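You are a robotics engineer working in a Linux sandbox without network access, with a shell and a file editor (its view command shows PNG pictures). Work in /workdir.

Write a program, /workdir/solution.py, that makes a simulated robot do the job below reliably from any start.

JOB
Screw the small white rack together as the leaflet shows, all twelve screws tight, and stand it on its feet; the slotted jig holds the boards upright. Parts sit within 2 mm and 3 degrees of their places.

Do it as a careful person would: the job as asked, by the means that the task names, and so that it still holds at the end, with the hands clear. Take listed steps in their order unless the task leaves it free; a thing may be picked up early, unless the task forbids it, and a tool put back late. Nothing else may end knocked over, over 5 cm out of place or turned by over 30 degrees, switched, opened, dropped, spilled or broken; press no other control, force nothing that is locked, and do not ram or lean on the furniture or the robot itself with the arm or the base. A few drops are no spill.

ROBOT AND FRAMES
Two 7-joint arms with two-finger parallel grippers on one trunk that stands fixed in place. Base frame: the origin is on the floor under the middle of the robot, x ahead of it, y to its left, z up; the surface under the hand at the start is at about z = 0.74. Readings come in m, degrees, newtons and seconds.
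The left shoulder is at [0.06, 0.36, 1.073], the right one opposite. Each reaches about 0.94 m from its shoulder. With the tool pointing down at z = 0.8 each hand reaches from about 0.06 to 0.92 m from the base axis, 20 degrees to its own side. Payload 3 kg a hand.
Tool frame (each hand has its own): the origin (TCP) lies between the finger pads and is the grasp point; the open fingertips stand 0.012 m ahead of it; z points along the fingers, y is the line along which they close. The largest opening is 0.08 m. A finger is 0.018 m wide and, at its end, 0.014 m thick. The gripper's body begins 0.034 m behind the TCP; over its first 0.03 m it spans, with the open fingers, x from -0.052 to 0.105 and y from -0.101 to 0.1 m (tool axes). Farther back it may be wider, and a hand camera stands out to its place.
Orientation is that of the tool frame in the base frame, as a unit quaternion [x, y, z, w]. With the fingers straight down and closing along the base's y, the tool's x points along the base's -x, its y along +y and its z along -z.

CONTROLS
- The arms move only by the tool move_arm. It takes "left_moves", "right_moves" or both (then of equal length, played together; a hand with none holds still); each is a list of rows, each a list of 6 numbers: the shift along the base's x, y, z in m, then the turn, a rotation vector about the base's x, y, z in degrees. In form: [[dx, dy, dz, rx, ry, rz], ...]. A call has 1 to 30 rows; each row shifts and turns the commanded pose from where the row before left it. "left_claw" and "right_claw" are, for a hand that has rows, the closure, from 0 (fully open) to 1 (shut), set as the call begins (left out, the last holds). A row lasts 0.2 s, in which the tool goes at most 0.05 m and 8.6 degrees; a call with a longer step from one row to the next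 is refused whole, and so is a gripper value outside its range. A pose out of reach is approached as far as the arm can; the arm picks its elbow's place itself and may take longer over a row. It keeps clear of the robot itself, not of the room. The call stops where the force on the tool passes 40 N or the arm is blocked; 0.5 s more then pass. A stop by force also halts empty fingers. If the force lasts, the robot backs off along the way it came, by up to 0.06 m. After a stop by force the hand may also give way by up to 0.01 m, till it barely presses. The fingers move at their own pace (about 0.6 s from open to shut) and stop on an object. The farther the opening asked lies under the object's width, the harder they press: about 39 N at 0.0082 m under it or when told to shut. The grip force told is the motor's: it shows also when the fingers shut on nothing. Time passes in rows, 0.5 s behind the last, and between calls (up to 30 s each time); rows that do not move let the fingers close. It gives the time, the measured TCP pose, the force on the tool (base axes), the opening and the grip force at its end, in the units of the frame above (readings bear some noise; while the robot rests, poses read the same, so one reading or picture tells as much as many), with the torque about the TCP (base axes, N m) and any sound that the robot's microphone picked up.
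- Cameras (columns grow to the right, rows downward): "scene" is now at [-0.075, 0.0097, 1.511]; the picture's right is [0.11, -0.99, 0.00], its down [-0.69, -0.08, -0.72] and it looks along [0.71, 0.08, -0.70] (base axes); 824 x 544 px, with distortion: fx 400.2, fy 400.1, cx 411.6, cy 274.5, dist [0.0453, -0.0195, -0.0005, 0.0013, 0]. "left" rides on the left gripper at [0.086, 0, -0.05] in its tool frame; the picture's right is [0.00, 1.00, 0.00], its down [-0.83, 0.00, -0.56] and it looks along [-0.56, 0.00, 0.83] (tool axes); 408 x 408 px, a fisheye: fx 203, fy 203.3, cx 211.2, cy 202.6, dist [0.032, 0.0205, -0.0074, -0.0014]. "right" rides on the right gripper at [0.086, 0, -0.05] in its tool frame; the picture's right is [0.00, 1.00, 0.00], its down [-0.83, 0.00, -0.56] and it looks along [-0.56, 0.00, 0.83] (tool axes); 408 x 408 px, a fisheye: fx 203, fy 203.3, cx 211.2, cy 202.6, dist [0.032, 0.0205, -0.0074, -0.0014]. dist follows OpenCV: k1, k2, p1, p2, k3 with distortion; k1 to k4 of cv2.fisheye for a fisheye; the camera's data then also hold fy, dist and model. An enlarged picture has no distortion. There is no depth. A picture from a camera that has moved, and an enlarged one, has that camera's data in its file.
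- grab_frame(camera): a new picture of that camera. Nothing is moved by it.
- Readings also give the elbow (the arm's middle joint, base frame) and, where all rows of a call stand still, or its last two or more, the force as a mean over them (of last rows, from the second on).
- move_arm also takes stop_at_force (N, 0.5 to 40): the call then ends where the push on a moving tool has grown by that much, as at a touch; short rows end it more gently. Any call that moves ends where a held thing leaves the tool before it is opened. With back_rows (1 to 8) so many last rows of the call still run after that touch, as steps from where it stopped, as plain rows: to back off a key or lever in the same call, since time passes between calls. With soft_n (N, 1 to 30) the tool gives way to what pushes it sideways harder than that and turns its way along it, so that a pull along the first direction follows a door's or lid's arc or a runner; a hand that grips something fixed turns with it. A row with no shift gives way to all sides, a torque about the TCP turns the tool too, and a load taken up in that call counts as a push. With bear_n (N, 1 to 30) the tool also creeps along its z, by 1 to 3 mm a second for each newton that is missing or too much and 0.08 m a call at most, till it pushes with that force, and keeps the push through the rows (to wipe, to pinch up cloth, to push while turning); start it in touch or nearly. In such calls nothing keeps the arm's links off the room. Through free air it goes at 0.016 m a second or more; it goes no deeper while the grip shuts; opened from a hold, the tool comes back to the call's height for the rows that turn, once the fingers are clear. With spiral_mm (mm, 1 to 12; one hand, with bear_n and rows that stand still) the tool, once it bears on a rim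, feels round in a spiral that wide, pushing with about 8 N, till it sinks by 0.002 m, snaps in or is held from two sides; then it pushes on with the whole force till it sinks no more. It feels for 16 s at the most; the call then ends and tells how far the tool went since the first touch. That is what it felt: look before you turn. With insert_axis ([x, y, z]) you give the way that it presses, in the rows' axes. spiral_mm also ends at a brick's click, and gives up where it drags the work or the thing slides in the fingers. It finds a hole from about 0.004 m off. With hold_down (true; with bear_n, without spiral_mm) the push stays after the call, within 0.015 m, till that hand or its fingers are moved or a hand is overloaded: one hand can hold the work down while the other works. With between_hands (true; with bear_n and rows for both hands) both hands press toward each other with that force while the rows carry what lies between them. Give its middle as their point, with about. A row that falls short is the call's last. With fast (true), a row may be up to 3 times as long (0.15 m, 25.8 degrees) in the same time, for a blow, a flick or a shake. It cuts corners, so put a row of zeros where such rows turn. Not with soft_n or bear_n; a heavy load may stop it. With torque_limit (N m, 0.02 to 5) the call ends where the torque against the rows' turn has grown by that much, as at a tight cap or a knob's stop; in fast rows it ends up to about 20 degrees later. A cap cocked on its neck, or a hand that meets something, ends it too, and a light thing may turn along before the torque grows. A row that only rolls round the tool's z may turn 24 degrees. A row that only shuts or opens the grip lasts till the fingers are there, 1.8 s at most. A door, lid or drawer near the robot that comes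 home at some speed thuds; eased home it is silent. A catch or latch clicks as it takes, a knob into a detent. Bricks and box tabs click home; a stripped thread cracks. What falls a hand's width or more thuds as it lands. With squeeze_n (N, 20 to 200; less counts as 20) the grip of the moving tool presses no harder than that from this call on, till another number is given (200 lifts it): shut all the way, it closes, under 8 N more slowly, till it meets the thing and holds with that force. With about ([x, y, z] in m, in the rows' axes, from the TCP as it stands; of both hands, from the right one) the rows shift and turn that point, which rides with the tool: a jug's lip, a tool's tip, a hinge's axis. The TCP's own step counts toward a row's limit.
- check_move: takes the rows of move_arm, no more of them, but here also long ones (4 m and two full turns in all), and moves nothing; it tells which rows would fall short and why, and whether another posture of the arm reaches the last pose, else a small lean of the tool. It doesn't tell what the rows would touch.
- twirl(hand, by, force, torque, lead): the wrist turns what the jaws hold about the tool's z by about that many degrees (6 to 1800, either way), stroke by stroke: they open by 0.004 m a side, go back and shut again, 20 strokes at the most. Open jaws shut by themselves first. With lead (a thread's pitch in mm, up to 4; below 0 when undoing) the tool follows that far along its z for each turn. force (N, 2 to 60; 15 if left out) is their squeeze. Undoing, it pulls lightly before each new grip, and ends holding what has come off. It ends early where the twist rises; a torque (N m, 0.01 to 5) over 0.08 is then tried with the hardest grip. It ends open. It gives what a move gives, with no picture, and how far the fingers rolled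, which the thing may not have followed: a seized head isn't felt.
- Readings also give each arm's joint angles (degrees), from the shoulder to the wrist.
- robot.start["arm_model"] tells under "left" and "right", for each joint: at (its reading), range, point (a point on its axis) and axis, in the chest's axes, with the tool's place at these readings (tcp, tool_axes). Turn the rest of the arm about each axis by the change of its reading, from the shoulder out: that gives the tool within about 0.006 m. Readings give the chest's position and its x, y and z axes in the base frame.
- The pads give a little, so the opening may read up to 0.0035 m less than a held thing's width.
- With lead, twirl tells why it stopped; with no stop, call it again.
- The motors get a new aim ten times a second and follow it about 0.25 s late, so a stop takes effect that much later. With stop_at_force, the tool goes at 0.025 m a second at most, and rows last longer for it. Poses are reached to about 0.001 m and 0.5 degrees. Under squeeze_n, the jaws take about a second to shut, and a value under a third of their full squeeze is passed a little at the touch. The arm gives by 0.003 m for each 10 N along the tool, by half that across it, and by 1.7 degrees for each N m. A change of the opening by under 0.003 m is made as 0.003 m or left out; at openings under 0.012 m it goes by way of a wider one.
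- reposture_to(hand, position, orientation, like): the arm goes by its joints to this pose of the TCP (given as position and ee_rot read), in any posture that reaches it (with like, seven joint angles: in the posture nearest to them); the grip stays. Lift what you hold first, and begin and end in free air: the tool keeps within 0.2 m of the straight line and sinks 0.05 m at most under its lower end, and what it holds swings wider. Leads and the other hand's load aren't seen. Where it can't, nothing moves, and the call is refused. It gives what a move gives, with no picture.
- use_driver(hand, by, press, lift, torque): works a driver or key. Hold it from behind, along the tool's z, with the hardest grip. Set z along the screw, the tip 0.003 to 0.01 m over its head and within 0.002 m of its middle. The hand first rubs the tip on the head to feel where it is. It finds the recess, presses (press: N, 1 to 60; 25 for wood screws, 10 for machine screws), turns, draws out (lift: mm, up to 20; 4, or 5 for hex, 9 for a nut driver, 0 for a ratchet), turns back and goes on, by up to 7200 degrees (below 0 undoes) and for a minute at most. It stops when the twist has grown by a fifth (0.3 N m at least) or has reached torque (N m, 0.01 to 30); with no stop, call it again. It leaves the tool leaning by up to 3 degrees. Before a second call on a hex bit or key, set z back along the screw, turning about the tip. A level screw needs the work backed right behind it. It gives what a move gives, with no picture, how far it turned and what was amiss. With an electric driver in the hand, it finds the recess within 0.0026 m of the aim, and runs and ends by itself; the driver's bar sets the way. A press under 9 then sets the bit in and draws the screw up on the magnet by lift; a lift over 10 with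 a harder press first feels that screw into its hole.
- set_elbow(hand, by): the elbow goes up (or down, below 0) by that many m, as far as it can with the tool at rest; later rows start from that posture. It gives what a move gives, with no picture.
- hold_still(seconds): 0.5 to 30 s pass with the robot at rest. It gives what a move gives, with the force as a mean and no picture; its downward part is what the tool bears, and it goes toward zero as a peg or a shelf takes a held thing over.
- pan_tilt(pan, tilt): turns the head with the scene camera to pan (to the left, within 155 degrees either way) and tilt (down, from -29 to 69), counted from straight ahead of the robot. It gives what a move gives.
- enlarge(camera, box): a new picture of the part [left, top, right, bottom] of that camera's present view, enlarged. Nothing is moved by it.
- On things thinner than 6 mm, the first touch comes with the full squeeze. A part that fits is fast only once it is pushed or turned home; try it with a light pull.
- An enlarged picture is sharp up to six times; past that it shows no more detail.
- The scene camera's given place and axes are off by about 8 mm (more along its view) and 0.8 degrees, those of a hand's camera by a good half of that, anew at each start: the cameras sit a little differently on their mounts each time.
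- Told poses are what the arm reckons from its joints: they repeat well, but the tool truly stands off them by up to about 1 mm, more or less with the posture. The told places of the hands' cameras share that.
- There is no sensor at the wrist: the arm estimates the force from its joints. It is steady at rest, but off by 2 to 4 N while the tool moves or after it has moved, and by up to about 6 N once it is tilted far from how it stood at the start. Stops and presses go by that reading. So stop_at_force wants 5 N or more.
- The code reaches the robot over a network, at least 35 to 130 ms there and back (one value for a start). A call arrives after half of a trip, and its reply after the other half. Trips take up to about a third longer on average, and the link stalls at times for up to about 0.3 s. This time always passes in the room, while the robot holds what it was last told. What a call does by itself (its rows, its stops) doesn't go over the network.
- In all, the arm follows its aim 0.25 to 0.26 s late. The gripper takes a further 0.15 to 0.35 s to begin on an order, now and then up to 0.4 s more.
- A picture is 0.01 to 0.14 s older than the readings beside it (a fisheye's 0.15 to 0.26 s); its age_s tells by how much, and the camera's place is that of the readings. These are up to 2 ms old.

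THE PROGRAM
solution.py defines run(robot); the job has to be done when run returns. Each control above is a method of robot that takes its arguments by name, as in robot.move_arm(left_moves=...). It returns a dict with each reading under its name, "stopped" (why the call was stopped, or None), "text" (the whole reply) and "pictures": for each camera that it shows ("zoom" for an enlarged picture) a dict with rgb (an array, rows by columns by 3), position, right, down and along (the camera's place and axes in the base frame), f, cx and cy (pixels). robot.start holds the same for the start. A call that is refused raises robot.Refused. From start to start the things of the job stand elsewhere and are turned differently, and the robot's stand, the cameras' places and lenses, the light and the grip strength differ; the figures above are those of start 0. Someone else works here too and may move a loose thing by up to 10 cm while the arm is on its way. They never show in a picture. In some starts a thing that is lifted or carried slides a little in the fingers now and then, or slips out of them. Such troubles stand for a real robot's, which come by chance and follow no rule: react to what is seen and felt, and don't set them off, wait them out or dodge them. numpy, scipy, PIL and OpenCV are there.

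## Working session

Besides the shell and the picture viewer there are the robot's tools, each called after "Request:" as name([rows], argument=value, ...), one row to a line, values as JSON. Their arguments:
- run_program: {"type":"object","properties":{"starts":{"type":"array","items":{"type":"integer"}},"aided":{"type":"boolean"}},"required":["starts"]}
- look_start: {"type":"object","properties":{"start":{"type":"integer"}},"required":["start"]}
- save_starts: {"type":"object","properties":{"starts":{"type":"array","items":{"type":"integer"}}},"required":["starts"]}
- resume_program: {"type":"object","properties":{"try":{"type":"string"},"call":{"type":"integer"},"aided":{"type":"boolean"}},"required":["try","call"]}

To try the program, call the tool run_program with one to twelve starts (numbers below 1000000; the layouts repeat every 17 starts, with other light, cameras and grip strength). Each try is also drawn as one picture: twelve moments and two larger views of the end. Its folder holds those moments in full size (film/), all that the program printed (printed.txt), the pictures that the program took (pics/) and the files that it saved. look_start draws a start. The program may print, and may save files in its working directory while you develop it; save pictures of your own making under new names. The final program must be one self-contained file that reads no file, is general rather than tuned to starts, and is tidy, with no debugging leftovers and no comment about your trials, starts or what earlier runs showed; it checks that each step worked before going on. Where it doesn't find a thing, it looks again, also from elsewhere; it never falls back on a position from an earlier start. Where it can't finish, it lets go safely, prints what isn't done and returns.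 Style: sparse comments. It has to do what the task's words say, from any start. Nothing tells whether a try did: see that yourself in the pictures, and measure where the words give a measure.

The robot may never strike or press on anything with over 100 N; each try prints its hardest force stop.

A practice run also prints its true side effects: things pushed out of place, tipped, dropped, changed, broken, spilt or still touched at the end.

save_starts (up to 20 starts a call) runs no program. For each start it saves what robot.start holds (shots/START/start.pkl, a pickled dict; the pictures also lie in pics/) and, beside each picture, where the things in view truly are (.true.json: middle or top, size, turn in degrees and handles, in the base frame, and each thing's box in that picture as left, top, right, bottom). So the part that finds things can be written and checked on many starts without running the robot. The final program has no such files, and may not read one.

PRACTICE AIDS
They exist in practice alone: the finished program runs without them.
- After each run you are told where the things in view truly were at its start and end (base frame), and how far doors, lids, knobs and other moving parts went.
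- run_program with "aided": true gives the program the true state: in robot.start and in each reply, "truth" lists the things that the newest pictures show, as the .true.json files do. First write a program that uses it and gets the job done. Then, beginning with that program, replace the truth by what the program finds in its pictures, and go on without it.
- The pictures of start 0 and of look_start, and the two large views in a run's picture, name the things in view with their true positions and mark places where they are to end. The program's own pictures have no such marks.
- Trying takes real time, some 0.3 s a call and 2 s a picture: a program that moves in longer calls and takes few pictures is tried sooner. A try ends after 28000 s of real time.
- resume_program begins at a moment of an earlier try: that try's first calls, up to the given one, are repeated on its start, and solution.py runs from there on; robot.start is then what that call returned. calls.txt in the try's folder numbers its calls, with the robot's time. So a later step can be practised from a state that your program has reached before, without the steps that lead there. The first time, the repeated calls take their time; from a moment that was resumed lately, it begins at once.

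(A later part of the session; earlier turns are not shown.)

```bash
cd /workdir; ls; ls src dev; cat /tmp/s2.py; diff -r /tmp/src_070 src | head -300
```

```text
dev
pics
runs
shots
solution.py
src
start0
dev:
b.sh
bench0.py
e.sh
ed.py
fake.py
final.py
full.sh
kin0.py
layouts.py
lib0.py
lint.py
mont.py
more0.py
off.py
old_i.py
pc.py
r.sh
rec.py
recal.py
show.py
spot.py
view0.py
x.sh

src:
a_geometry.py
b_arm.py
c_view.py
d_shapes.py
e_find.py
e_screws.py
f_bench.py
g_stock.py
h_parts.py
h_tool.py
i_screws.py
j_driving.py
k_rack.py
exec(open('/workdir/dev/fake.py').read())
note=Bench.note; Bench.note=lambda s,*a: None
refine=lambda shape,views,pose,*a,**k:(pose,1.0,100)
seen=set()
for f in sorted(glob.glob('/workdir/runs/05[58]_*/ck_12.pkl')+glob.glob('/workdir/runs/049_*/ck_12.pkl')):
    j=fake(f); key=tuple(np.round(j.holder.pose.p[:2]/0.05+[0.4,0]))
    if key in seen: continue
    seen.add(key); j.robot.next_width=[0.012]*3
    def gather():
        arm=j.left; w=j.work_place.p; out=[]
        print(f[14:28],w,'held',arm.aim.p-w,np.round(arm.joints))
        for dx,dy,yaw in ((0.09,0.06,30),(0,0.07,100),(-0.02,-0.05,-60),(0.02,0.14,0)):
            s=Thing(SCREW,j.rest(lying(np.r_[w[:2]+[dx,dy],j.table+HEAD_RADIUS],yaw))); j.things.append(s)
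            plan=j.plan_pinch(s,False,limit=25); out.append(plan and round(plan[0],1)); j.things.remove(s)
        for dx,dy in ((-0.02,-0.05),(0.02,0.05)):
            s=Thing(SCREW,j.rest(lying(j.jig.pose([dx,dy,HEAD_RADIUS]),20))); j.things.append(s)
            plan=j.plan_pinch(s,False,limit=25); out.append(plan and round(plan[0],1)); j.things.remove(s)
        middle=j.work_place.at_height(j.table).p+X*0.05
        st=[j.take_stance(j.right,p+[a,0,0],(0,15,-1,0.42,0)) for a in(-0.1,0.12) for p in (middle+Y*0.12,middle-Y*0.15)]
        j.park(j.left); print('   pinch',out,st,arm.held.shape.name)
    j.gather_screws=gather; j.clear_under_rack()
    if len(seen)>=5: break
print([t.shape.name for t in j.things])
diff -r /tmp/src_070/a_geometry.py src/a_geometry.py
32a33,36
> class Shortage(Failure):
>     """No more screws can be had as things stand."""
> 
> 
diff -r /tmp/src_070/i_screws.py src/i_screws.py
56c56
<             for floor in holder.p[2] + np.array([0, PLATE, BLOCK]):
---
>             for floor in holder.p[2] + np.array([0, PLATE, BLOCK, JIG_HEIGHT]):
427c427
<         if (self.holder_home is None and near and any(holder.local(screw.pose.p)[1] > 0.02 for screw in screws)
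---
>         if (self.holder_home is None and near and any(0.02 < holder.local(screw.pose.p)[1] < 0.2 for screw in screws)
516c516
<         raise Trouble('no screw is within reach')
---
>         raise Shortage('no screw is within reach')
diff -r /tmp/src_070/j_driving.py src/j_driving.py
182a183,192
>     def drive_screws(self):
>         """Drive the loose screws, from the bottom board to the top one."""
>         self.park(self.left)
>         for index in sorted(self.loose):
>             self.persist(self.drive, index, tries=8)
>             if index not in self.tight:
>                 break
>         self.persist(self.return_driver)
>         self.persist(self.square_driver)
> 
184c194
<         """Fix the frame that lies on the boards, from the bottom board to the top one."""
---
>         """Fix the frame that lies on the boards."""
190,196c200
<             self.park(self.left)
<             for index in sorted(self.loose):
<                 self.persist(self.drive, index, tries=8)
<                 if index not in self.tight:
<                     break
<             self.persist(self.return_driver)
<             self.persist(self.square_driver)
---
>             self.drive_screws()
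diff -r /tmp/src_070/k_rack.py src/k_rack.py
14a15,18
>     def park(self, arm):
>         if arm.held is None or arm.held is not self.rack:
>             super().park(arm)
> 
101a106,132
>     def clear_under_rack(self):
>         """Hold the rack aside while the right hand takes away the screws that have fallen into it or behind it."""
>         arm = self.left
>         self.persist(self.take_rack, self.frames)
>         place, lifted = self.rack.pose, arm.aim + Z * 0.055
>         for far in (0.4, 0.3, 0.2, 0):
>             if self.room(arm, lifted.toward(lifted + Y * far, 0.02, 8), self.obstacles(), start=arm.joints) > 0:
>                 break
>         arm.move(lifted, step=0.008)
>         arm.move(lifted + Y * far, step=0.015)
>         self.counted = False
>         with contextlib.suppress(Failure):
>             self.persist(self.gather_screws, tries=6)
>         self.park(self.right)
>         self.turn_rack(place, 0)
>         self.things = [thing for thing in self.things if thing is not self.rack] + [self.shelves, *self.frames]
>         self.frame_moved = True
> 
>     def screw_second_frame(self):
>         for _ in range(2):
>             with contextlib.suppress(Shortage):
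>                 return self.screw_frame()
>             while self.loose:
>                 self.drive_screws()
>             self.clear_under_rack()
>         self.screw_frame()
> 
143c174
<                 ('screw that down', self.screw_frame, 1),
---
>                 ('screw that down', self.screw_second_frame, 1),
```

```bash
cd /workdir; ls runs/05[58]_*/ck_12.pkl runs/049_*/ck_12.pkl; ls runs/*/ck_1*.pkl | tail -40; cat dev/fake.py; cat /tmp/s1.py
```

```text
runs/049_start54/ck_12.pkl
runs/049_start61/ck_12.pkl
runs/055_start101/ck_12.pkl
runs/055_start102/ck_12.pkl
runs/055_start103/ck_12.pkl
runs/055_start92/ck_12.pkl
runs/055_start93/ck_12.pkl
runs/055_start95/ck_12.pkl
runs/055_start96/ck_12.pkl
runs/055_start97/ck_12.pkl
runs/055_start98/ck_12.pkl
runs/055_start99/ck_12.pkl
runs/058_start104/ck_12.pkl
runs/058_start105/ck_12.pkl
runs/058_start106/ck_12.pkl
runs/058_start107/ck_12.pkl
runs/058_start109/ck_12.pkl
runs/058_start110/ck_12.pkl
runs/058_start111/ck_12.pkl
runs/058_start112/ck_12.pkl
runs/058_start113/ck_12.pkl
runs/058_start114/ck_12.pkl
runs/058_start94/ck_12.pkl
runs/058_start110/ck_11.pkl
runs/058_start110/ck_12.pkl
runs/058_start110/ck_13.pkl
runs/058_start110/ck_14.pkl
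runs/058_start110/ck_15.pkl
runs/058_start111/ck_1.pkl
runs/058_start111/ck_10.pkl
runs/058_start111/ck_11.pkl
runs/058_start111/ck_12.pkl
runs/058_start111/ck_13.pkl
runs/058_start111/ck_14.pkl
runs/058_start111/ck_15.pkl
runs/058_start112/ck_1.pkl
runs/058_start112/ck_10.pkl
runs/058_start112/ck_11.pkl
runs/058_start112/ck_12.pkl
runs/058_start112/ck_13.pkl
runs/058_start112/ck_14.pkl
runs/058_start112/ck_15.pkl
runs/058_start113/ck_1.pkl
runs/058_start113/ck_10.pkl
runs/058_start113/ck_11.pkl
runs/058_start113/ck_12.pkl
runs/058_start113/ck_13.pkl
runs/058_start113/ck_14.pkl
runs/058_start113/ck_15.pkl
runs/058_start114/ck_1.pkl
runs/058_start114/ck_10.pkl
runs/058_start114/ck_11.pkl
runs/058_start114/ck_12.pkl
runs/058_start114/ck_13.pkl
runs/058_start114/ck_14.pkl
runs/058_start114/ck_15.pkl
runs/058_start94/ck_1.pkl
runs/058_start94/ck_10.pkl
runs/058_start94/ck_11.pkl
runs/058_start94/ck_12.pkl
runs/058_start94/ck_13.pkl
runs/058_start94/ck_14.pkl
runs/058_start94/ck_15.pkl
exec(open('/workdir/dev/off.py').read())
Bench.note=lambda s,*a:print('   ',*[str(x)[:70] for x in a])
class Fake:
    """kinematic stand-in, for smoke tests only"""
    class Refused(Exception): pass
    def __init__(s,j):
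        s.j=j; s.st=dict(j.state); s.pose={a.side:a.told for a in(j.left,j.right)}; s.next_width=[]; s.stop=None; s.n=0; s.log=[]
        for a in(j.left,j.right): a.offset=np.zeros(3); s.put(a.side,s.pose[a.side])
        j.state=dict(s.st)
    def put(s,side,p,q=None):
        a=getattr(s.j,side); s.pose[side]=p
        s.st[side+'_position']=p.p.tolist(); s.st[side+'_ee_rot']=Rotation.from_matrix(p.R).as_quat().tolist()
        if q is None:
            old=np.array(s.st[side+'_joint angles']); q=a.links.easy(p,0) if abs(old[4])<85 else None
            if q is None: q=a.links.nearest(p,old)
        if q is None: print('UNREACHABLE',side,p.p)
        else: s.st[side+'_joint angles']=list(q)
    def reply(s,stopped=None): return dict(s.st,stopped=stopped)
    def move_arm(s,**k):
        side='left' if 'left_moves' in k else 'right'; p=s.pose[side]; stopped=None
        for r in k[side+'_moves']:
            assert np.linalg.norm(r[:3])<=0.05 and np.linalg.norm(r[3:])<=8.6,r
            n=Pose(p.p+r[:3],spin(r[3:])@p.R)
            if 'stop_at_force' in k and s.stop and s.stop(side,n): stopped='touch'; break
            p=n
        s.put(side,p); s.st['t']+=0.2*len(k[side+'_moves'])+0.5
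        if side+'_claw' in k:
            w=(1-k[side+'_claw'])*0.08
            s.st[side+'_grip_width']=max(w,s.next_width.pop(0)) if w==0 and s.next_width else w
        return s.reply(stopped)
    def set_elbow(s,**k): return s.reply()
    def reposture_to(s,hand,position,orientation,like):
        print('    reposture',np.round(like)); s.put(hand,Pose(position,Rotation.from_quat(orientation).as_matrix()),like); return s.reply()
    def enlarge(s,camera,box):
        c=s.pose[camera]@CAMERA if camera!='scene' else Pose((0,0,1.5),attitude(0,45,90))
        return dict(pictures=dict(zoom=dict(rgb=np.full((408,408,3),128,np.uint8),f=600,cx=204,cy=204,position=c.p,right=c.R[:,0],down=c.R[:,1],along=c.R[:,2])))
def fake(f):
    j=ck(f); j.robot=Fake(j); j.left.aim,j.right.aim=j.left.told,j.right.told
    for a in(j.left,j.right): a.__dict__.setdefault('taken',Pose()); a.__dict__.setdefault('given',CAMERA)
    for k,v in dict(proven_grip=DRIVER_GRIP.inverse(),sweeps=0,offered=False,mirages=[],frame_moved=False).items(): j.__dict__.setdefault(k,v)
    return j
_measure=Workshop.measure
def measure(self,thing,pose,views,free,reach,*a,**k):
    _measure(self,thing,pose,views,free,reach,*a,**k); return 100,pose
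Workshop.measure=measure
exec(open('/workdir/dev/fake.py').read())
note=Bench.note; Bench.note=lambda s,*a: None if a[0] in('edges','holes','elbow') else note(s,*a)
locate=lambda shape,views,p,half,yaw=0,*a,**k:[(Pose.flat(*p,yaw),1.0)]
print('jig'); j=fake('runs/049_start58/ck_4.pkl'); j.fetch_jig(); print(j.jig.pose.p,j.state['t'])
print('boards'); j=fake('runs/049_start54/ck_6.pkl'); j.robot.next_width=[0.012]*3; j.stand_boards(); print(j.state['t'])
print('held board'); j=fake('runs/049_start54/ck_6.pkl'); j.robot.next_width=[0.012]*3
lead=Joiner.lead_in; cnt=[0]
def failing(self,slot,aside):
    cnt[0]+=1
    if cnt[0]>4: return lead(self,slot,aside)
    self.robot.stop=lambda side,p:p.p[2]<self.entering(slot,0,0).p[2]; r=lead(self,slot,aside); self.robot.stop=None; return r
Joiner.lead_in=failing; j.persist(j.insert_board,j.boards[0],-1); Joiner.lead_in=lead
print('fingers'); j=fake('runs/049_start54/ck_4.pkl'); j.robot.next_width=[0.006]*3; j.empty_fingers()
print('gauge'); j=fake('runs/049_start54/ck_8.pkl'); j.robot.next_width=[0.040]; j.loose=list(range(6)); j.park(j.left); j.take_driver()
find_bit=lambda view,pose: pose([0.003,0,0])
j.robot.stop=lambda side,p:p(j.right.grip.p)[2]<j.frame.pose.p[2]+0.001
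j.gauge_bit(j.frame.pose(HOLES[0]*X)); j.robot.stop=None; j.return_driver()
print('rack'); j=fake('runs/049_start54/ck_9.pkl'); j.robot.next_width=[0.012]*3
refine0=refine; refine=lambda shape,views,pose,*a,**k:(pose,1.0,100)
j.take_rack([j.frames[0]]); j.left.held=None; j.flip_rack(); print([t.shape.name for t in j.things])
j=fake('runs/049_start54/ck_12.pkl'); j.robot.next_width=[0.012]*3; p=j.frames[0].pose
j.take_rack(j.frames); print(p.apart(j.frames[0].pose)); j.left.held=None; j.stand_rack(); j.check_rack(); print([t.shape.name for t in j.things])
```

```bash
cd /workdir; cat src/k_rack.py; cat src/j_driving.py
```

```text
# ---------------------------------------------------------------- turning the rack

RACK_GRIP = Pose((0.026 - BOARD_WIDTH / 2, 0, -0.124), attitude(0, 90, 180))
UNDERSIDE = Pose((0, 0, -THICK - BOARD_LENGTH), spin(X * 180))
FOOT = 0.135


class Builder(Driller):
    """Turns the rack over and stands it up."""

    rack = None

    def park(self, arm):
        if arm.held is None or arm.held is not self.rack:
            super().park(arm)

    def take_rack(self, frames):
        """Grip the middle board by its near edge. The rack has the axes of its upper frame."""
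        arm, top = self.left, self.frame
        if self.rack in self.things:
            arm.move(width=0.04)
            arm.back_off(-X * 0.1, step=0.015)
            top.pose = self.rack.pose
            self.things = [thing for thing in self.things if thing is not self.rack] + [self.shelves, *frames]
        self.park(self.right)
        self.sight(arm, top, FROM_ABOVE, FLAT, OPEN)
        self.shelves.pose = top.pose - Z * THICK
        if not self.jig_free:
            self.jig.pose = Pose.flat(*top.pose.p[:2], self.jig.pose.p[2], top.pose.yaw - 90)
        boards = SHELVES.solid.at(Pose(-Z * THICK))
        solid = boards + top.shape.solid
        if len(frames) > 1:
            frames[0].pose = top.pose @ UNDERSIDE @ Pose(Z * THICK)
            solid += frames[0].solid.at(top.pose.inverse())
        self.rack = rack = Thing(Shape('rack', solid, edges=boards.edges()), top.pose)

        def grip():
            return facing(rack.pose @ Pose(R=spin(Z * 90)), 0) @ RACK_GRIP

        self.travel(arm, grip() - X * 0.1, rest=2)
        view = arm.look(rack.pose(boards.corners()))
        cover = self.others(self.shelves, *frames) + arm.hand(view.tool)
        seen, share, _ = refine(rack.shape, [view], rack.pose, cover=cover)
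        self.note('rack', share, (seen.p - rack.pose.p) * 1e3, seen.yaw - rack.pose.yaw)
        if share < 0.3 or seen.apart(rack.pose)[0] > 0.006:
            raise Trouble('the rack is not where it was')
        arm.move(grip() - X * 0.045, width=0.05)
        arm.move(grip(), step=0.005, stop_at_force=12)
        arm.take(rack, THICK)
        self.things = [thing for thing in self.things if thing not in (self.shelves, *frames)] + [rack]

    def return_jig(self):
        """Push the jig home by the rack that stands in it, and lift the rack out."""
        arm, jig, home = self.left, self.jig, self.jig_home
        if not self.jig_free:
            in_hand = jig.pose.inverse() @ arm.aim
            for short in (0.005, 0.015, 0.025, 0.035):
                goal = Pose(home.p - X * short, jig.pose.R)
                way = arm.aim.toward(goal @ in_hand, 0.02, 8)
                if self.room(arm, way + [way[-1] + Z * 0.05], Boxes(), start=arm.joints) > 0:
                    break
            try:
                arm.move(way[-1], step=0.008)
            finally:
                jig.pose = arm.told @ in_hand.inverse()
            self.note('pushed', jig.pose.p - home.p, arm.force)
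            arm.move(arm.aim - X * 0.001, arm.aim + Z * (SLOT_DEPTH + 0.02), step=0.005)
            self.note('lifted', arm.force, arm.reading('wrist_torque'))
            self.jig_free = True

    def turn_rack(self, goal, way):
        """Roll the held rack about the fingers, the given way round, set it down at the goal and let go."""
        arm, rack = self.left, self.rack
        tool = arm.carrying(goal)
        above = tool.at_height(self.table + 0.205)
        left = wrap(spin_of(tool.R @ arm.aim.R.T)[0] - 100 * way) + 100 * way
        arm.move(arm.aim + Z * 0.02, step=0.008)
        arm.move(above.turned(spin(-X * left)), step=0.015)
        self.note('above', arm.force, arm.reading('wrist_torque'))
        arm.move(above.turned(spin(-X * left / 2)), above, turn=5)
        self.note('turned', arm.force, arm.reading('wrist_torque'), arm.joints)
        arm.move(tool + Z * 0.012, step=0.012)
        arm.move(tool - Z * 0.002, step=0.002, feel=True, stop_at_force=16)
        self.note('down', (arm.told.p - tool.p) * 1e3, arm.force)
        if arm.told.p[2] > tool.p[2] + 0.008:
            arm.back_off(Z * 0.02, step=0.008)
            raise Trouble('the rack does not come down on the table')
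        arm.release(0.04)
        arm.back_off(-X * 0.1, step=0.015)
        rack.pose = goal

    def flip_rack(self):
        """Lay the rack on its first frame, with the boards' free ends up."""
        first, arm = self.frames[0], self.left
        if not arm.held:
            self.take_rack([first])
        rack = self.rack
        self.return_jig()
        x, y, _ = self.work_place.p
        self.turn_rack(Pose((x - 0.005, y + 0.02, self.table), spin(X * 180) @ spin(Z * 90)), 1)
        first.pose, self.shelves.pose = rack.pose, rack.pose @ UNDERSIDE
        self.things = [thing for thing in self.things if thing is not rack] + [first, self.shelves]

    def clear_under_rack(self):
        """Hold the rack aside while the right hand takes away the screws that have fallen into it or behind it."""
        arm = self.left
        self.persist(self.take_rack, self.frames)
        place, lifted = self.rack.pose, arm.aim + Z * 0.055
        for far in (0.4, 0.3, 0.2, 0):
            if self.room(arm, lifted.toward(lifted + Y * far, 0.02, 8), self.obstacles(), start=arm.joints) > 0:
                break
        arm.move(lifted, step=0.008)
        arm.move(lifted + Y * far, step=0.015)
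        self.counted = False
        with contextlib.suppress(Failure):
            self.persist(self.gather_screws, tries=6)
        self.park(self.right)
        self.turn_rack(place, 0)
        self.things = [thing for thing in self.things if thing is not self.rack] + [self.shelves, *self.frames]
        self.frame_moved = True

    def screw_second_frame(self):
        for _ in range(2):
            with contextlib.suppress(Shortage):
                return self.screw_frame()
            while self.loose:
                self.drive_screws()
            self.clear_under_rack()
        self.screw_frame()

    def stand_rack(self):
        if not self.left.held:
            self.take_rack(self.frames)
        x, y, _ = self.work_place.p
        self.turn_rack(Pose((x + 0.005, y + 0.1, self.table + FOOT), spin(-X * 90) @ spin(-Z * 90)), -1)

    def check_rack(self):
        rack = self.rack
        self.clear_view()
        shape = Shape('rack', rack.shape.solid, edges=rack.shape.solid.edges())
        view = self.scene(rack.corners())
        share = max(refine(shape, [view], rack.pose + [x, y, 0], FREE, (0.006, 0.003, 0.002))[1]
                    for x, y in itertools.product((-0.008, 0, 0.008), repeat=2))
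        self.note('standing', share)
        if share < 0.45:
            raise Trouble('the rack is not seen on its feet')

    def let_go(self, arm):
        """Put down what the hand holds and take it away."""
        if arm.held is self.driver:
            with contextlib.suppress(Trouble):
                self.return_driver()
        if arm.held:
            arm.move(arm.aim - Z * (arm.held.corners(0.005)[:, 2].max() - self.table), step=0.005, feel=True, stop_at_force=12)
            arm.release(min(arm.width + 0.02, OPEN))
            arm.back_off(-arm.aim.R[:, 2] * 0.06, step=0.015)
        self.park(arm)

    def steps(self):
        """The job's steps, each with the number of tries that it gets."""
        return [('find the parts', self.calibrate_cameras, 2),
                ('find the parts', self.take_stock, 3),
                ('clear the work place', self.clear_work_place, 4),
                ('clear the work place', self.gather_screws, 20),
                ('fetch the jig', self.fetch_jig, 4),
                ('lay out the screws', self.gather_screws, 20),
                ('stand the boards in the jig', self.stand_boards, 1),
                ('lay the first frame on them', lambda: self.lay_frame(self.frames[0]), 4),
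                ('screw it down', self.screw_frame, 1),
                ('turn the rack over and put the jig back', self.flip_rack, 4),
                ('lay the second frame on the boards', lambda: self.lay_frame(self.frames[1]), 4),
                ('screw that down', self.screw_second_frame, 1),
                ('stand the rack on its feet', self.stand_rack, 4),
                ('put the screw holder back', self.return_holder, 2),
                ('see that the rack stands', self.check_rack, 2)]


def run(robot):
    builder = Builder(robot)
    steps = builder.steps()
    for number, (_, step, tries) in enumerate(steps):
        try:
            builder.persist(step, tries=tries)
        except Exception as trouble:
            for arm in (builder.right, builder.left):
                    builder.let_go(arm)
            print(f'Stopped: {trouble}. Not done:', '; '.join(dict.fromkeys(name for name, *_ in steps[number:])))
            return
    print('The rack is screwed together and stands on its feet.')


# ---------------------------------------------------------------- driving screws

RECESS, BIT_RADIUS, STANDING = 0.003, 0.0029, 0.0128
AROUND = [(0, 0), (-1, 0), (1, 0), (0, 1), (0, -1), (-1.4, 1.2), (1.4, -1.2), (1.4, 1.2), (-1.4, -1.2)]
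HOLE_RIM, HEAD_RIM = (COUNTERSINK, 3, 115), (HEAD_RADIUS, 65, 180)


def rim_marks(view, disc, pose, reach, cover):
    """Marks on a dark disc, given as its radius and the span of angles from the camera's side that are free."""
    near = heading(pose.local(view.pose.p))
    spokes = np.array([level(near + sign * angle) for angle in range(*disc[1:], 6) for sign in (-1, 1)])
    return trace(view, pose, spokes * disc[0], np.cross(Z, spokes), reach, cover, dark=True)


def find_rim(views, place, disc):
    pose, share, _ = refine(disc, views, Pose(place), FREE[:len(views) + 1], (0.003, 0.0015, 0.0006), rim_marks)
    return pose.p if share > 0.65 else None


def find_stud(views, hole):
    """Where a hole and the head of the screw in it are, as the second of two views shows them."""
    places = [find_rim([view], hole, HOLE_RIM) for view in views]
    if any(place is None for place in places):
        raise Trouble('the hole is not where it was')
    views[0].pose += places[1] - places[0]
    for height in (0.0145, 0.009, 0.003):
        head = find_rim(views, places[1] + Z * height, HEAD_RIM)
        if head is not None and np.linalg.norm((head - places[1])[:2]) < 0.0035:
            return places[1], head
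    raise Trouble('no screw shows in the hole')


def find_bit(view, pose, pitch=0.0002):
    """A point on the ray to the tip of a bit near the pose, which shows dark before the white frame."""
    side = unit(np.cross(Z, pose.local(view.pose.p)))
    points = grid(pose @ Pose(R=np.c_[side, Z, np.cross(side, Z)]), (0.011, 0.024), pitch)
    plan = cv2.GaussianBlur(view.plan(points)[..., 2], (0, 0), 1)
    plan = np.maximum(plan, np.percentile(plan, 90) - 0.85)
    y, x = np.mgrid[-15:33, -25:26] * pitch
    outside = abs(x) - np.minimum(0.0003 + 0.42 * y, BIT_RADIUS)
    score = 1.0
    for sign in (-1, 1):
        light, dark = ((sign * x >= 0) & (abs(outside - band) < 0.0006) for band in (0.0006, -0.0006))
        dark &= y > 0
        score *= np.maximum(cv2.matchTemplate(plan, np.float32(light / light.sum() - dark / dark.sum()), cv2.TM_CCORR), 0)
    _, contrast, _, (column, row) = cv2.minMaxLoc(score)
    if contrast < 0.2 ** 2:
        raise Trouble('the tip of the bit does not show')
    return points[row + 15, column + 25]


class Driller(Fitter):
    """Works the electric driver."""

    def around(self, step):
        yaw = self.driver.pose.yaw
        return [(level(yaw) * along + level(yaw + 90) * across) * step for along, across in AROUND]

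    def gauge_bit(self, rung):
        """Measure where the bit's tip is in the hand: by a picture of it before a rung, and by a touch on that."""
        arm = self.right
        hover = self.upright_over(rung, PROUD + 0.014, 0.035)
        tip, ray = hover(arm.grip.p), hover.R @ (arm.grip.p - arm.mount.p)
        self.travel(arm, hover + (rung - tip + ray * (tip - rung)[2] / ray[2]), margin=0.005, rest=2)
        view = arm.look(self.driver.pose(Boxes([(-0.012, 0.012), (-0.012, 0.012), (-0.005, 0.015)]).corners()))
        ray = view.tool.local(find_bit(view, view.tool @ arm.grip)) - arm.mount.p

        def place_tip(longer):
            axis = arm.grip.R[:, 2]
            tip = arm.mount.p + ray * ((arm.grip.p - arm.mount.p) @ axis - longer) / (ray @ axis)
            self.note('bit', arm.grip.local(tip) * 1e3)
            arm.grip = Pose(tip, spin_between(arm.grip.p, tip) @ arm.grip.R)

        place_tip(0)
        above = Pose.holding(arm.grip.p, rung + Z * 0.008, arm.aim.R)
        # The force reading jumps as the arm turns downward, so only the second, slow move counts as the touch.
        arm.move(above + Z * 0.012, above, step=0.005, feel=True, stop_at_force=8)
        if not arm.move(above - Z * 0.02, step=0.0015, feel=True, stop_at_force=6):
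            raise Trouble('the frame is not felt under the bit')
        longer = arm.exact()(arm.grip.p)[2] - rung[2]
        arm.back_off(Z * (PROUD + 0.014), step=0.015)
        if abs(longer) > 0.012:
            raise Trouble('the frame is not felt under the bit')
        place_tip(longer)

    def look_at_stud(self, index, sides=(0.07, 0)):
        arm, views, expected = self.right, [], self.frame.pose(HOLES[index])
        hover = self.upright_over(expected, PROUD + 0.014, 0.035)
        for side in sides:
            self.travel(arm, hover - hover.R[:, 1] * side, margin=0.005, rest=2)
            views.append(arm.look(expected + STUD.grown(0.01).corners()))
        hole, head = find_stud(views, expected)
        self.note('stud', index, (hole - expected) * 1e3, (head - hole) * 1e3)
        self.frame.pose += (hole - expected) / 2
        return hole, head

    def seat_bit(self, head):
        """Wiggle the bit on and around the head's middle till it sinks well below the top, as seen or as felt."""
        arm, top, offsets = self.right, head[2], self.around(0.0012)
        for offset in offsets[:5] + offsets[:3]:
            above = np.r_[head[:2], top + 0.003] + offset
            arm.move(arm.aim + (above - self.bit()), step=0.008, rest=2)
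            self.aim_bit(above)
            arm.move(arm.aim - Z * 0.006, step=0.002, rest=5, bear_n=5, **DOWN)
            top = np.clip(self.bit()[2], top, head[2] + RECESS)
            if self.bit()[2] > top - RECESS / 2:
                arm.move(*(arm.aim.turned(spin(Z * turn), self.bit()) for turn in (8, -8, 0)),
                         about=arm.grip.p, turn=4, rest=2, bear_n=6, **DOWN)
            depth = top - self.bit()[2]
            self.note('seat', (self.bit() - head) * 1e3, arm.force)
            if RECESS / 2 < depth < RECESS + 0.003:
                return
            arm.back_off(Z * (max(depth, 0) + 0.003), step=0.003)
            if depth > RECESS:
                break
        arm.move(arm.aim + Z * 0.012)
        raise Trouble('the bit does not find the recess')

    def start_screw(self, pilot):
        """Hang a screw that stands beside its pilot hole over it by the bit's magnet, and press till it bites."""
        arm, start, sunk = self.right, self.bit()[2], 0
        for offset in self.around(0.0013):
            arm.back_off(Z * (sunk + 0.004), step=0.002, rest=2)
            self.aim_bit(np.r_[pilot[:2], start + 0.001] + offset)
            arm.move(arm.aim - Z * 0.002, arm.aim - Z * 0.004 - level(self.driver.pose.yaw) * 0.001, step=0.001)
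            arm.move(rest=10, bear_n=12, **DOWN)
            self.note('pressed', (self.bit() - pilot) * 1e3, arm.force)
            sunk = max(start - self.bit()[2], 0)
            # One that goes all the way down has slipped off the board.
            if 0.002 < sunk < 0.009:
                return
        arm.back_off(Z * (sunk + 0.008), step=0.002)
        raise Trouble('the screw does not bite')

    def run_driver(self, depth, floor):
        """Press on the seated driver, which starts it, till it stalls or passes the floor; gives its tip's height."""
        arm = self.right
        arm.move(arm.aim - Z * depth, step=0.0006, bear_n=24, **DOWN)
        for _ in range(8):
            if (last := self.bit()[2]) < floor:
                break
            arm.move(rest=8, bear_n=28, **DOWN)
            self.note('run', (self.bit()[2] - self.frame.pose.p[2]) * 1e3, arm.force, arm.reading('wrist_torque'))
            if self.bit()[2] > last - 0.0003:
                break
        stalled = self.bit()[2]
        arm.back_off(Z * (0.012 + max(floor - stalled, 0)), step=0.004)
        arm.move(arm.aim + Z * 0.022)
        return stalled

    def drive(self, index):
        """Drive a screw till the driver stalls with its head flush."""
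        self.take_driver()
        if self.frame_moved:
            self.sight(self.right, self.frame, PAST_DRIVER, FLAT)
        self.frame_moved, self.right.grip = True, self.proven_grip
        self.gauge_bit(self.frame.pose(HOLES[index] * X))
        hole, head = self.look_at_stud(index)
        self.frame_moved, proud = False, head[2] - hole[2]
        if proud < 0.005 and index not in self.begun:
            self.loose.remove(index)
            self.used, self.counted = self.used - 1, False
            return
        # A screw that stands in its pilot hole sinks no farther by itself, however low the pictures put it.
        if proud > STANDING - 0.0025 and index not in self.begun:
            head[2] = max(head[2], hole[2] + STANDING)
        self.seat_bit(head)
        self.proven_grip = self.right.grip
        if self.bit()[2] > hole[2] + STANDING - 0.0006:
            self.start_screw(hole + self.misses[index] * (not self.tight))
        self.begun.add(index)
        sunk = hole[2] - self.run_driver(min(proud, PROUD - 0.003), hole[2] - 3 * RECESS)
        self.frame_moved = True
        hole, head = self.look_at_stud(index, (0, 0.07))
        self.frame_moved = False
        if not RECESS / 2 < sunk < 3 * RECESS or head[2] > hole[2] + 0.0022:
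            raise Trouble('the screw does not go home')
        self.loose.remove(index)
        self.tight.append(index)

    def drive_screws(self):
        """Drive the loose screws, from the bottom board to the top one."""
        self.park(self.left)
        for index in sorted(self.loose):
            self.persist(self.drive, index, tries=8)
            if index not in self.tight:
                break
        self.persist(self.return_driver)
        self.persist(self.square_driver)

    def screw_frame(self):
        """Fix the frame that lies on the boards."""
        self.begun = set()
        for _ in range(4):
            for index in sorted(range(len(HOLES)), key=lambda k: self.frame.pose(HOLES[k]) @ [0.3, 1, 0]):
                if index not in self.loose + self.tight:
                    self.persist(self.set_screw, index, tries=14)
            self.drive_screws()
            if len(self.tight) == len(HOLES):
                return
        raise Trouble('screws keep falling out of their holes')
```

```bash
cd /workdir; sed -i "s#^for f in sorted.*#for f in sys.argv[1:]:#; 1a import sys, time; t0=time.time()" /tmp/s2.py; echo "print('done',time.time()-t0)" >> /tmp/s2.py; nproc; for f in runs/049_start54 runs/049_start61 runs/055_start97 runs/058_start114; do (OMP_NUM_THREADS=1 timeout 60 python3 -u /tmp/s2.py /workdir/$f/ck_12.pkl > /tmp/s2_$(basename $f).txt 2>&1 &) ; done; sleep 25; tail -n 20 /tmp/s2_*.txt
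```

```text
2
==> /tmp/s2_049_start54.txt <==
    reposture [  35.   17.   23.  136. -122.   81.  -27.]
049_start54/ck [ 0.6185 -0.054   0.7802] held [-0.0274  0.4204  0.089 ] [  62.   42.  -51.  149. -163.   79.   29.]
   pinch [np.float64(0.3), np.float64(0.0), np.float64(0.0), np.float64(0.0), np.float64(1.2), np.float64(2.1)] [False, True, True, True] rack
['jig', 'holder', 'driver', 'hand driver', 'insert', 'backdrop', 'backdrop', 'boards', 'first frame', 'second frame']
done 9.675461769104004

==> /tmp/s2_049_start61.txt <==
    reposture [  37.   10.   17.  146. -127.   77.  -21.]
049_start61/ck [0.6165 0.004  0.7803] held [-0.0311  0.422   0.089 ] [  67.   60.  -58.  150. -163.   83.   48.]
   pinch [np.float64(0.0), np.float64(0.0), np.float64(0.0), np.float64(0.0), np.float64(0.0), np.float64(2.3)] [False, True, False, True] rack
['jig', 'holder', 'driver', 'hand driver', 'insert', 'backdrop', 'backdrop', 'boards', 'first frame', 'second frame']
done 11.3311927318573

==> /tmp/s2_055_start97.txt <==
    reposture [  32.   11.   21.  145. -128.   77.  -22.]
055_start97/ck [ 0.6185 -0.0048  0.7801] held [-0.0311  0.4211  0.089 ] [  68.   59.  -58.  150. -163.   82.   47.]
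   pinch [np.float64(0.5), np.float64(0.0), np.float64(0.0), np.float64(0.0), np.float64(1.3), np.float64(2.5)] [False, True, True, True] rack
['jig', 'holder', 'driver', 'hand driver', 'insert', 'backdrop', 'backdrop', 'boards', 'first frame', 'second frame']
done 11.500594854354858

==> /tmp/s2_058_start114.txt <==
    reposture [  41.   11.   13.  144. -125.   77.  -22.]
058_start114/c [ 0.6165 -0.0048  0.7805] held [-0.0278  0.4226  0.089 ] [  66.   56.  -57.  149. -163.   81.   44.]
   pinch [np.float64(0.2), np.float64(0.0), np.float64(0.0), np.float64(0.0), np.float64(0.5), np.float64(3.9)] [False, True, False, True] rack
['jig', 'holder', 'driver', 'hand driver', 'insert', 'backdrop', 'backdrop', 'boards', 'first frame', 'second frame']
done 15.459228992462158
```

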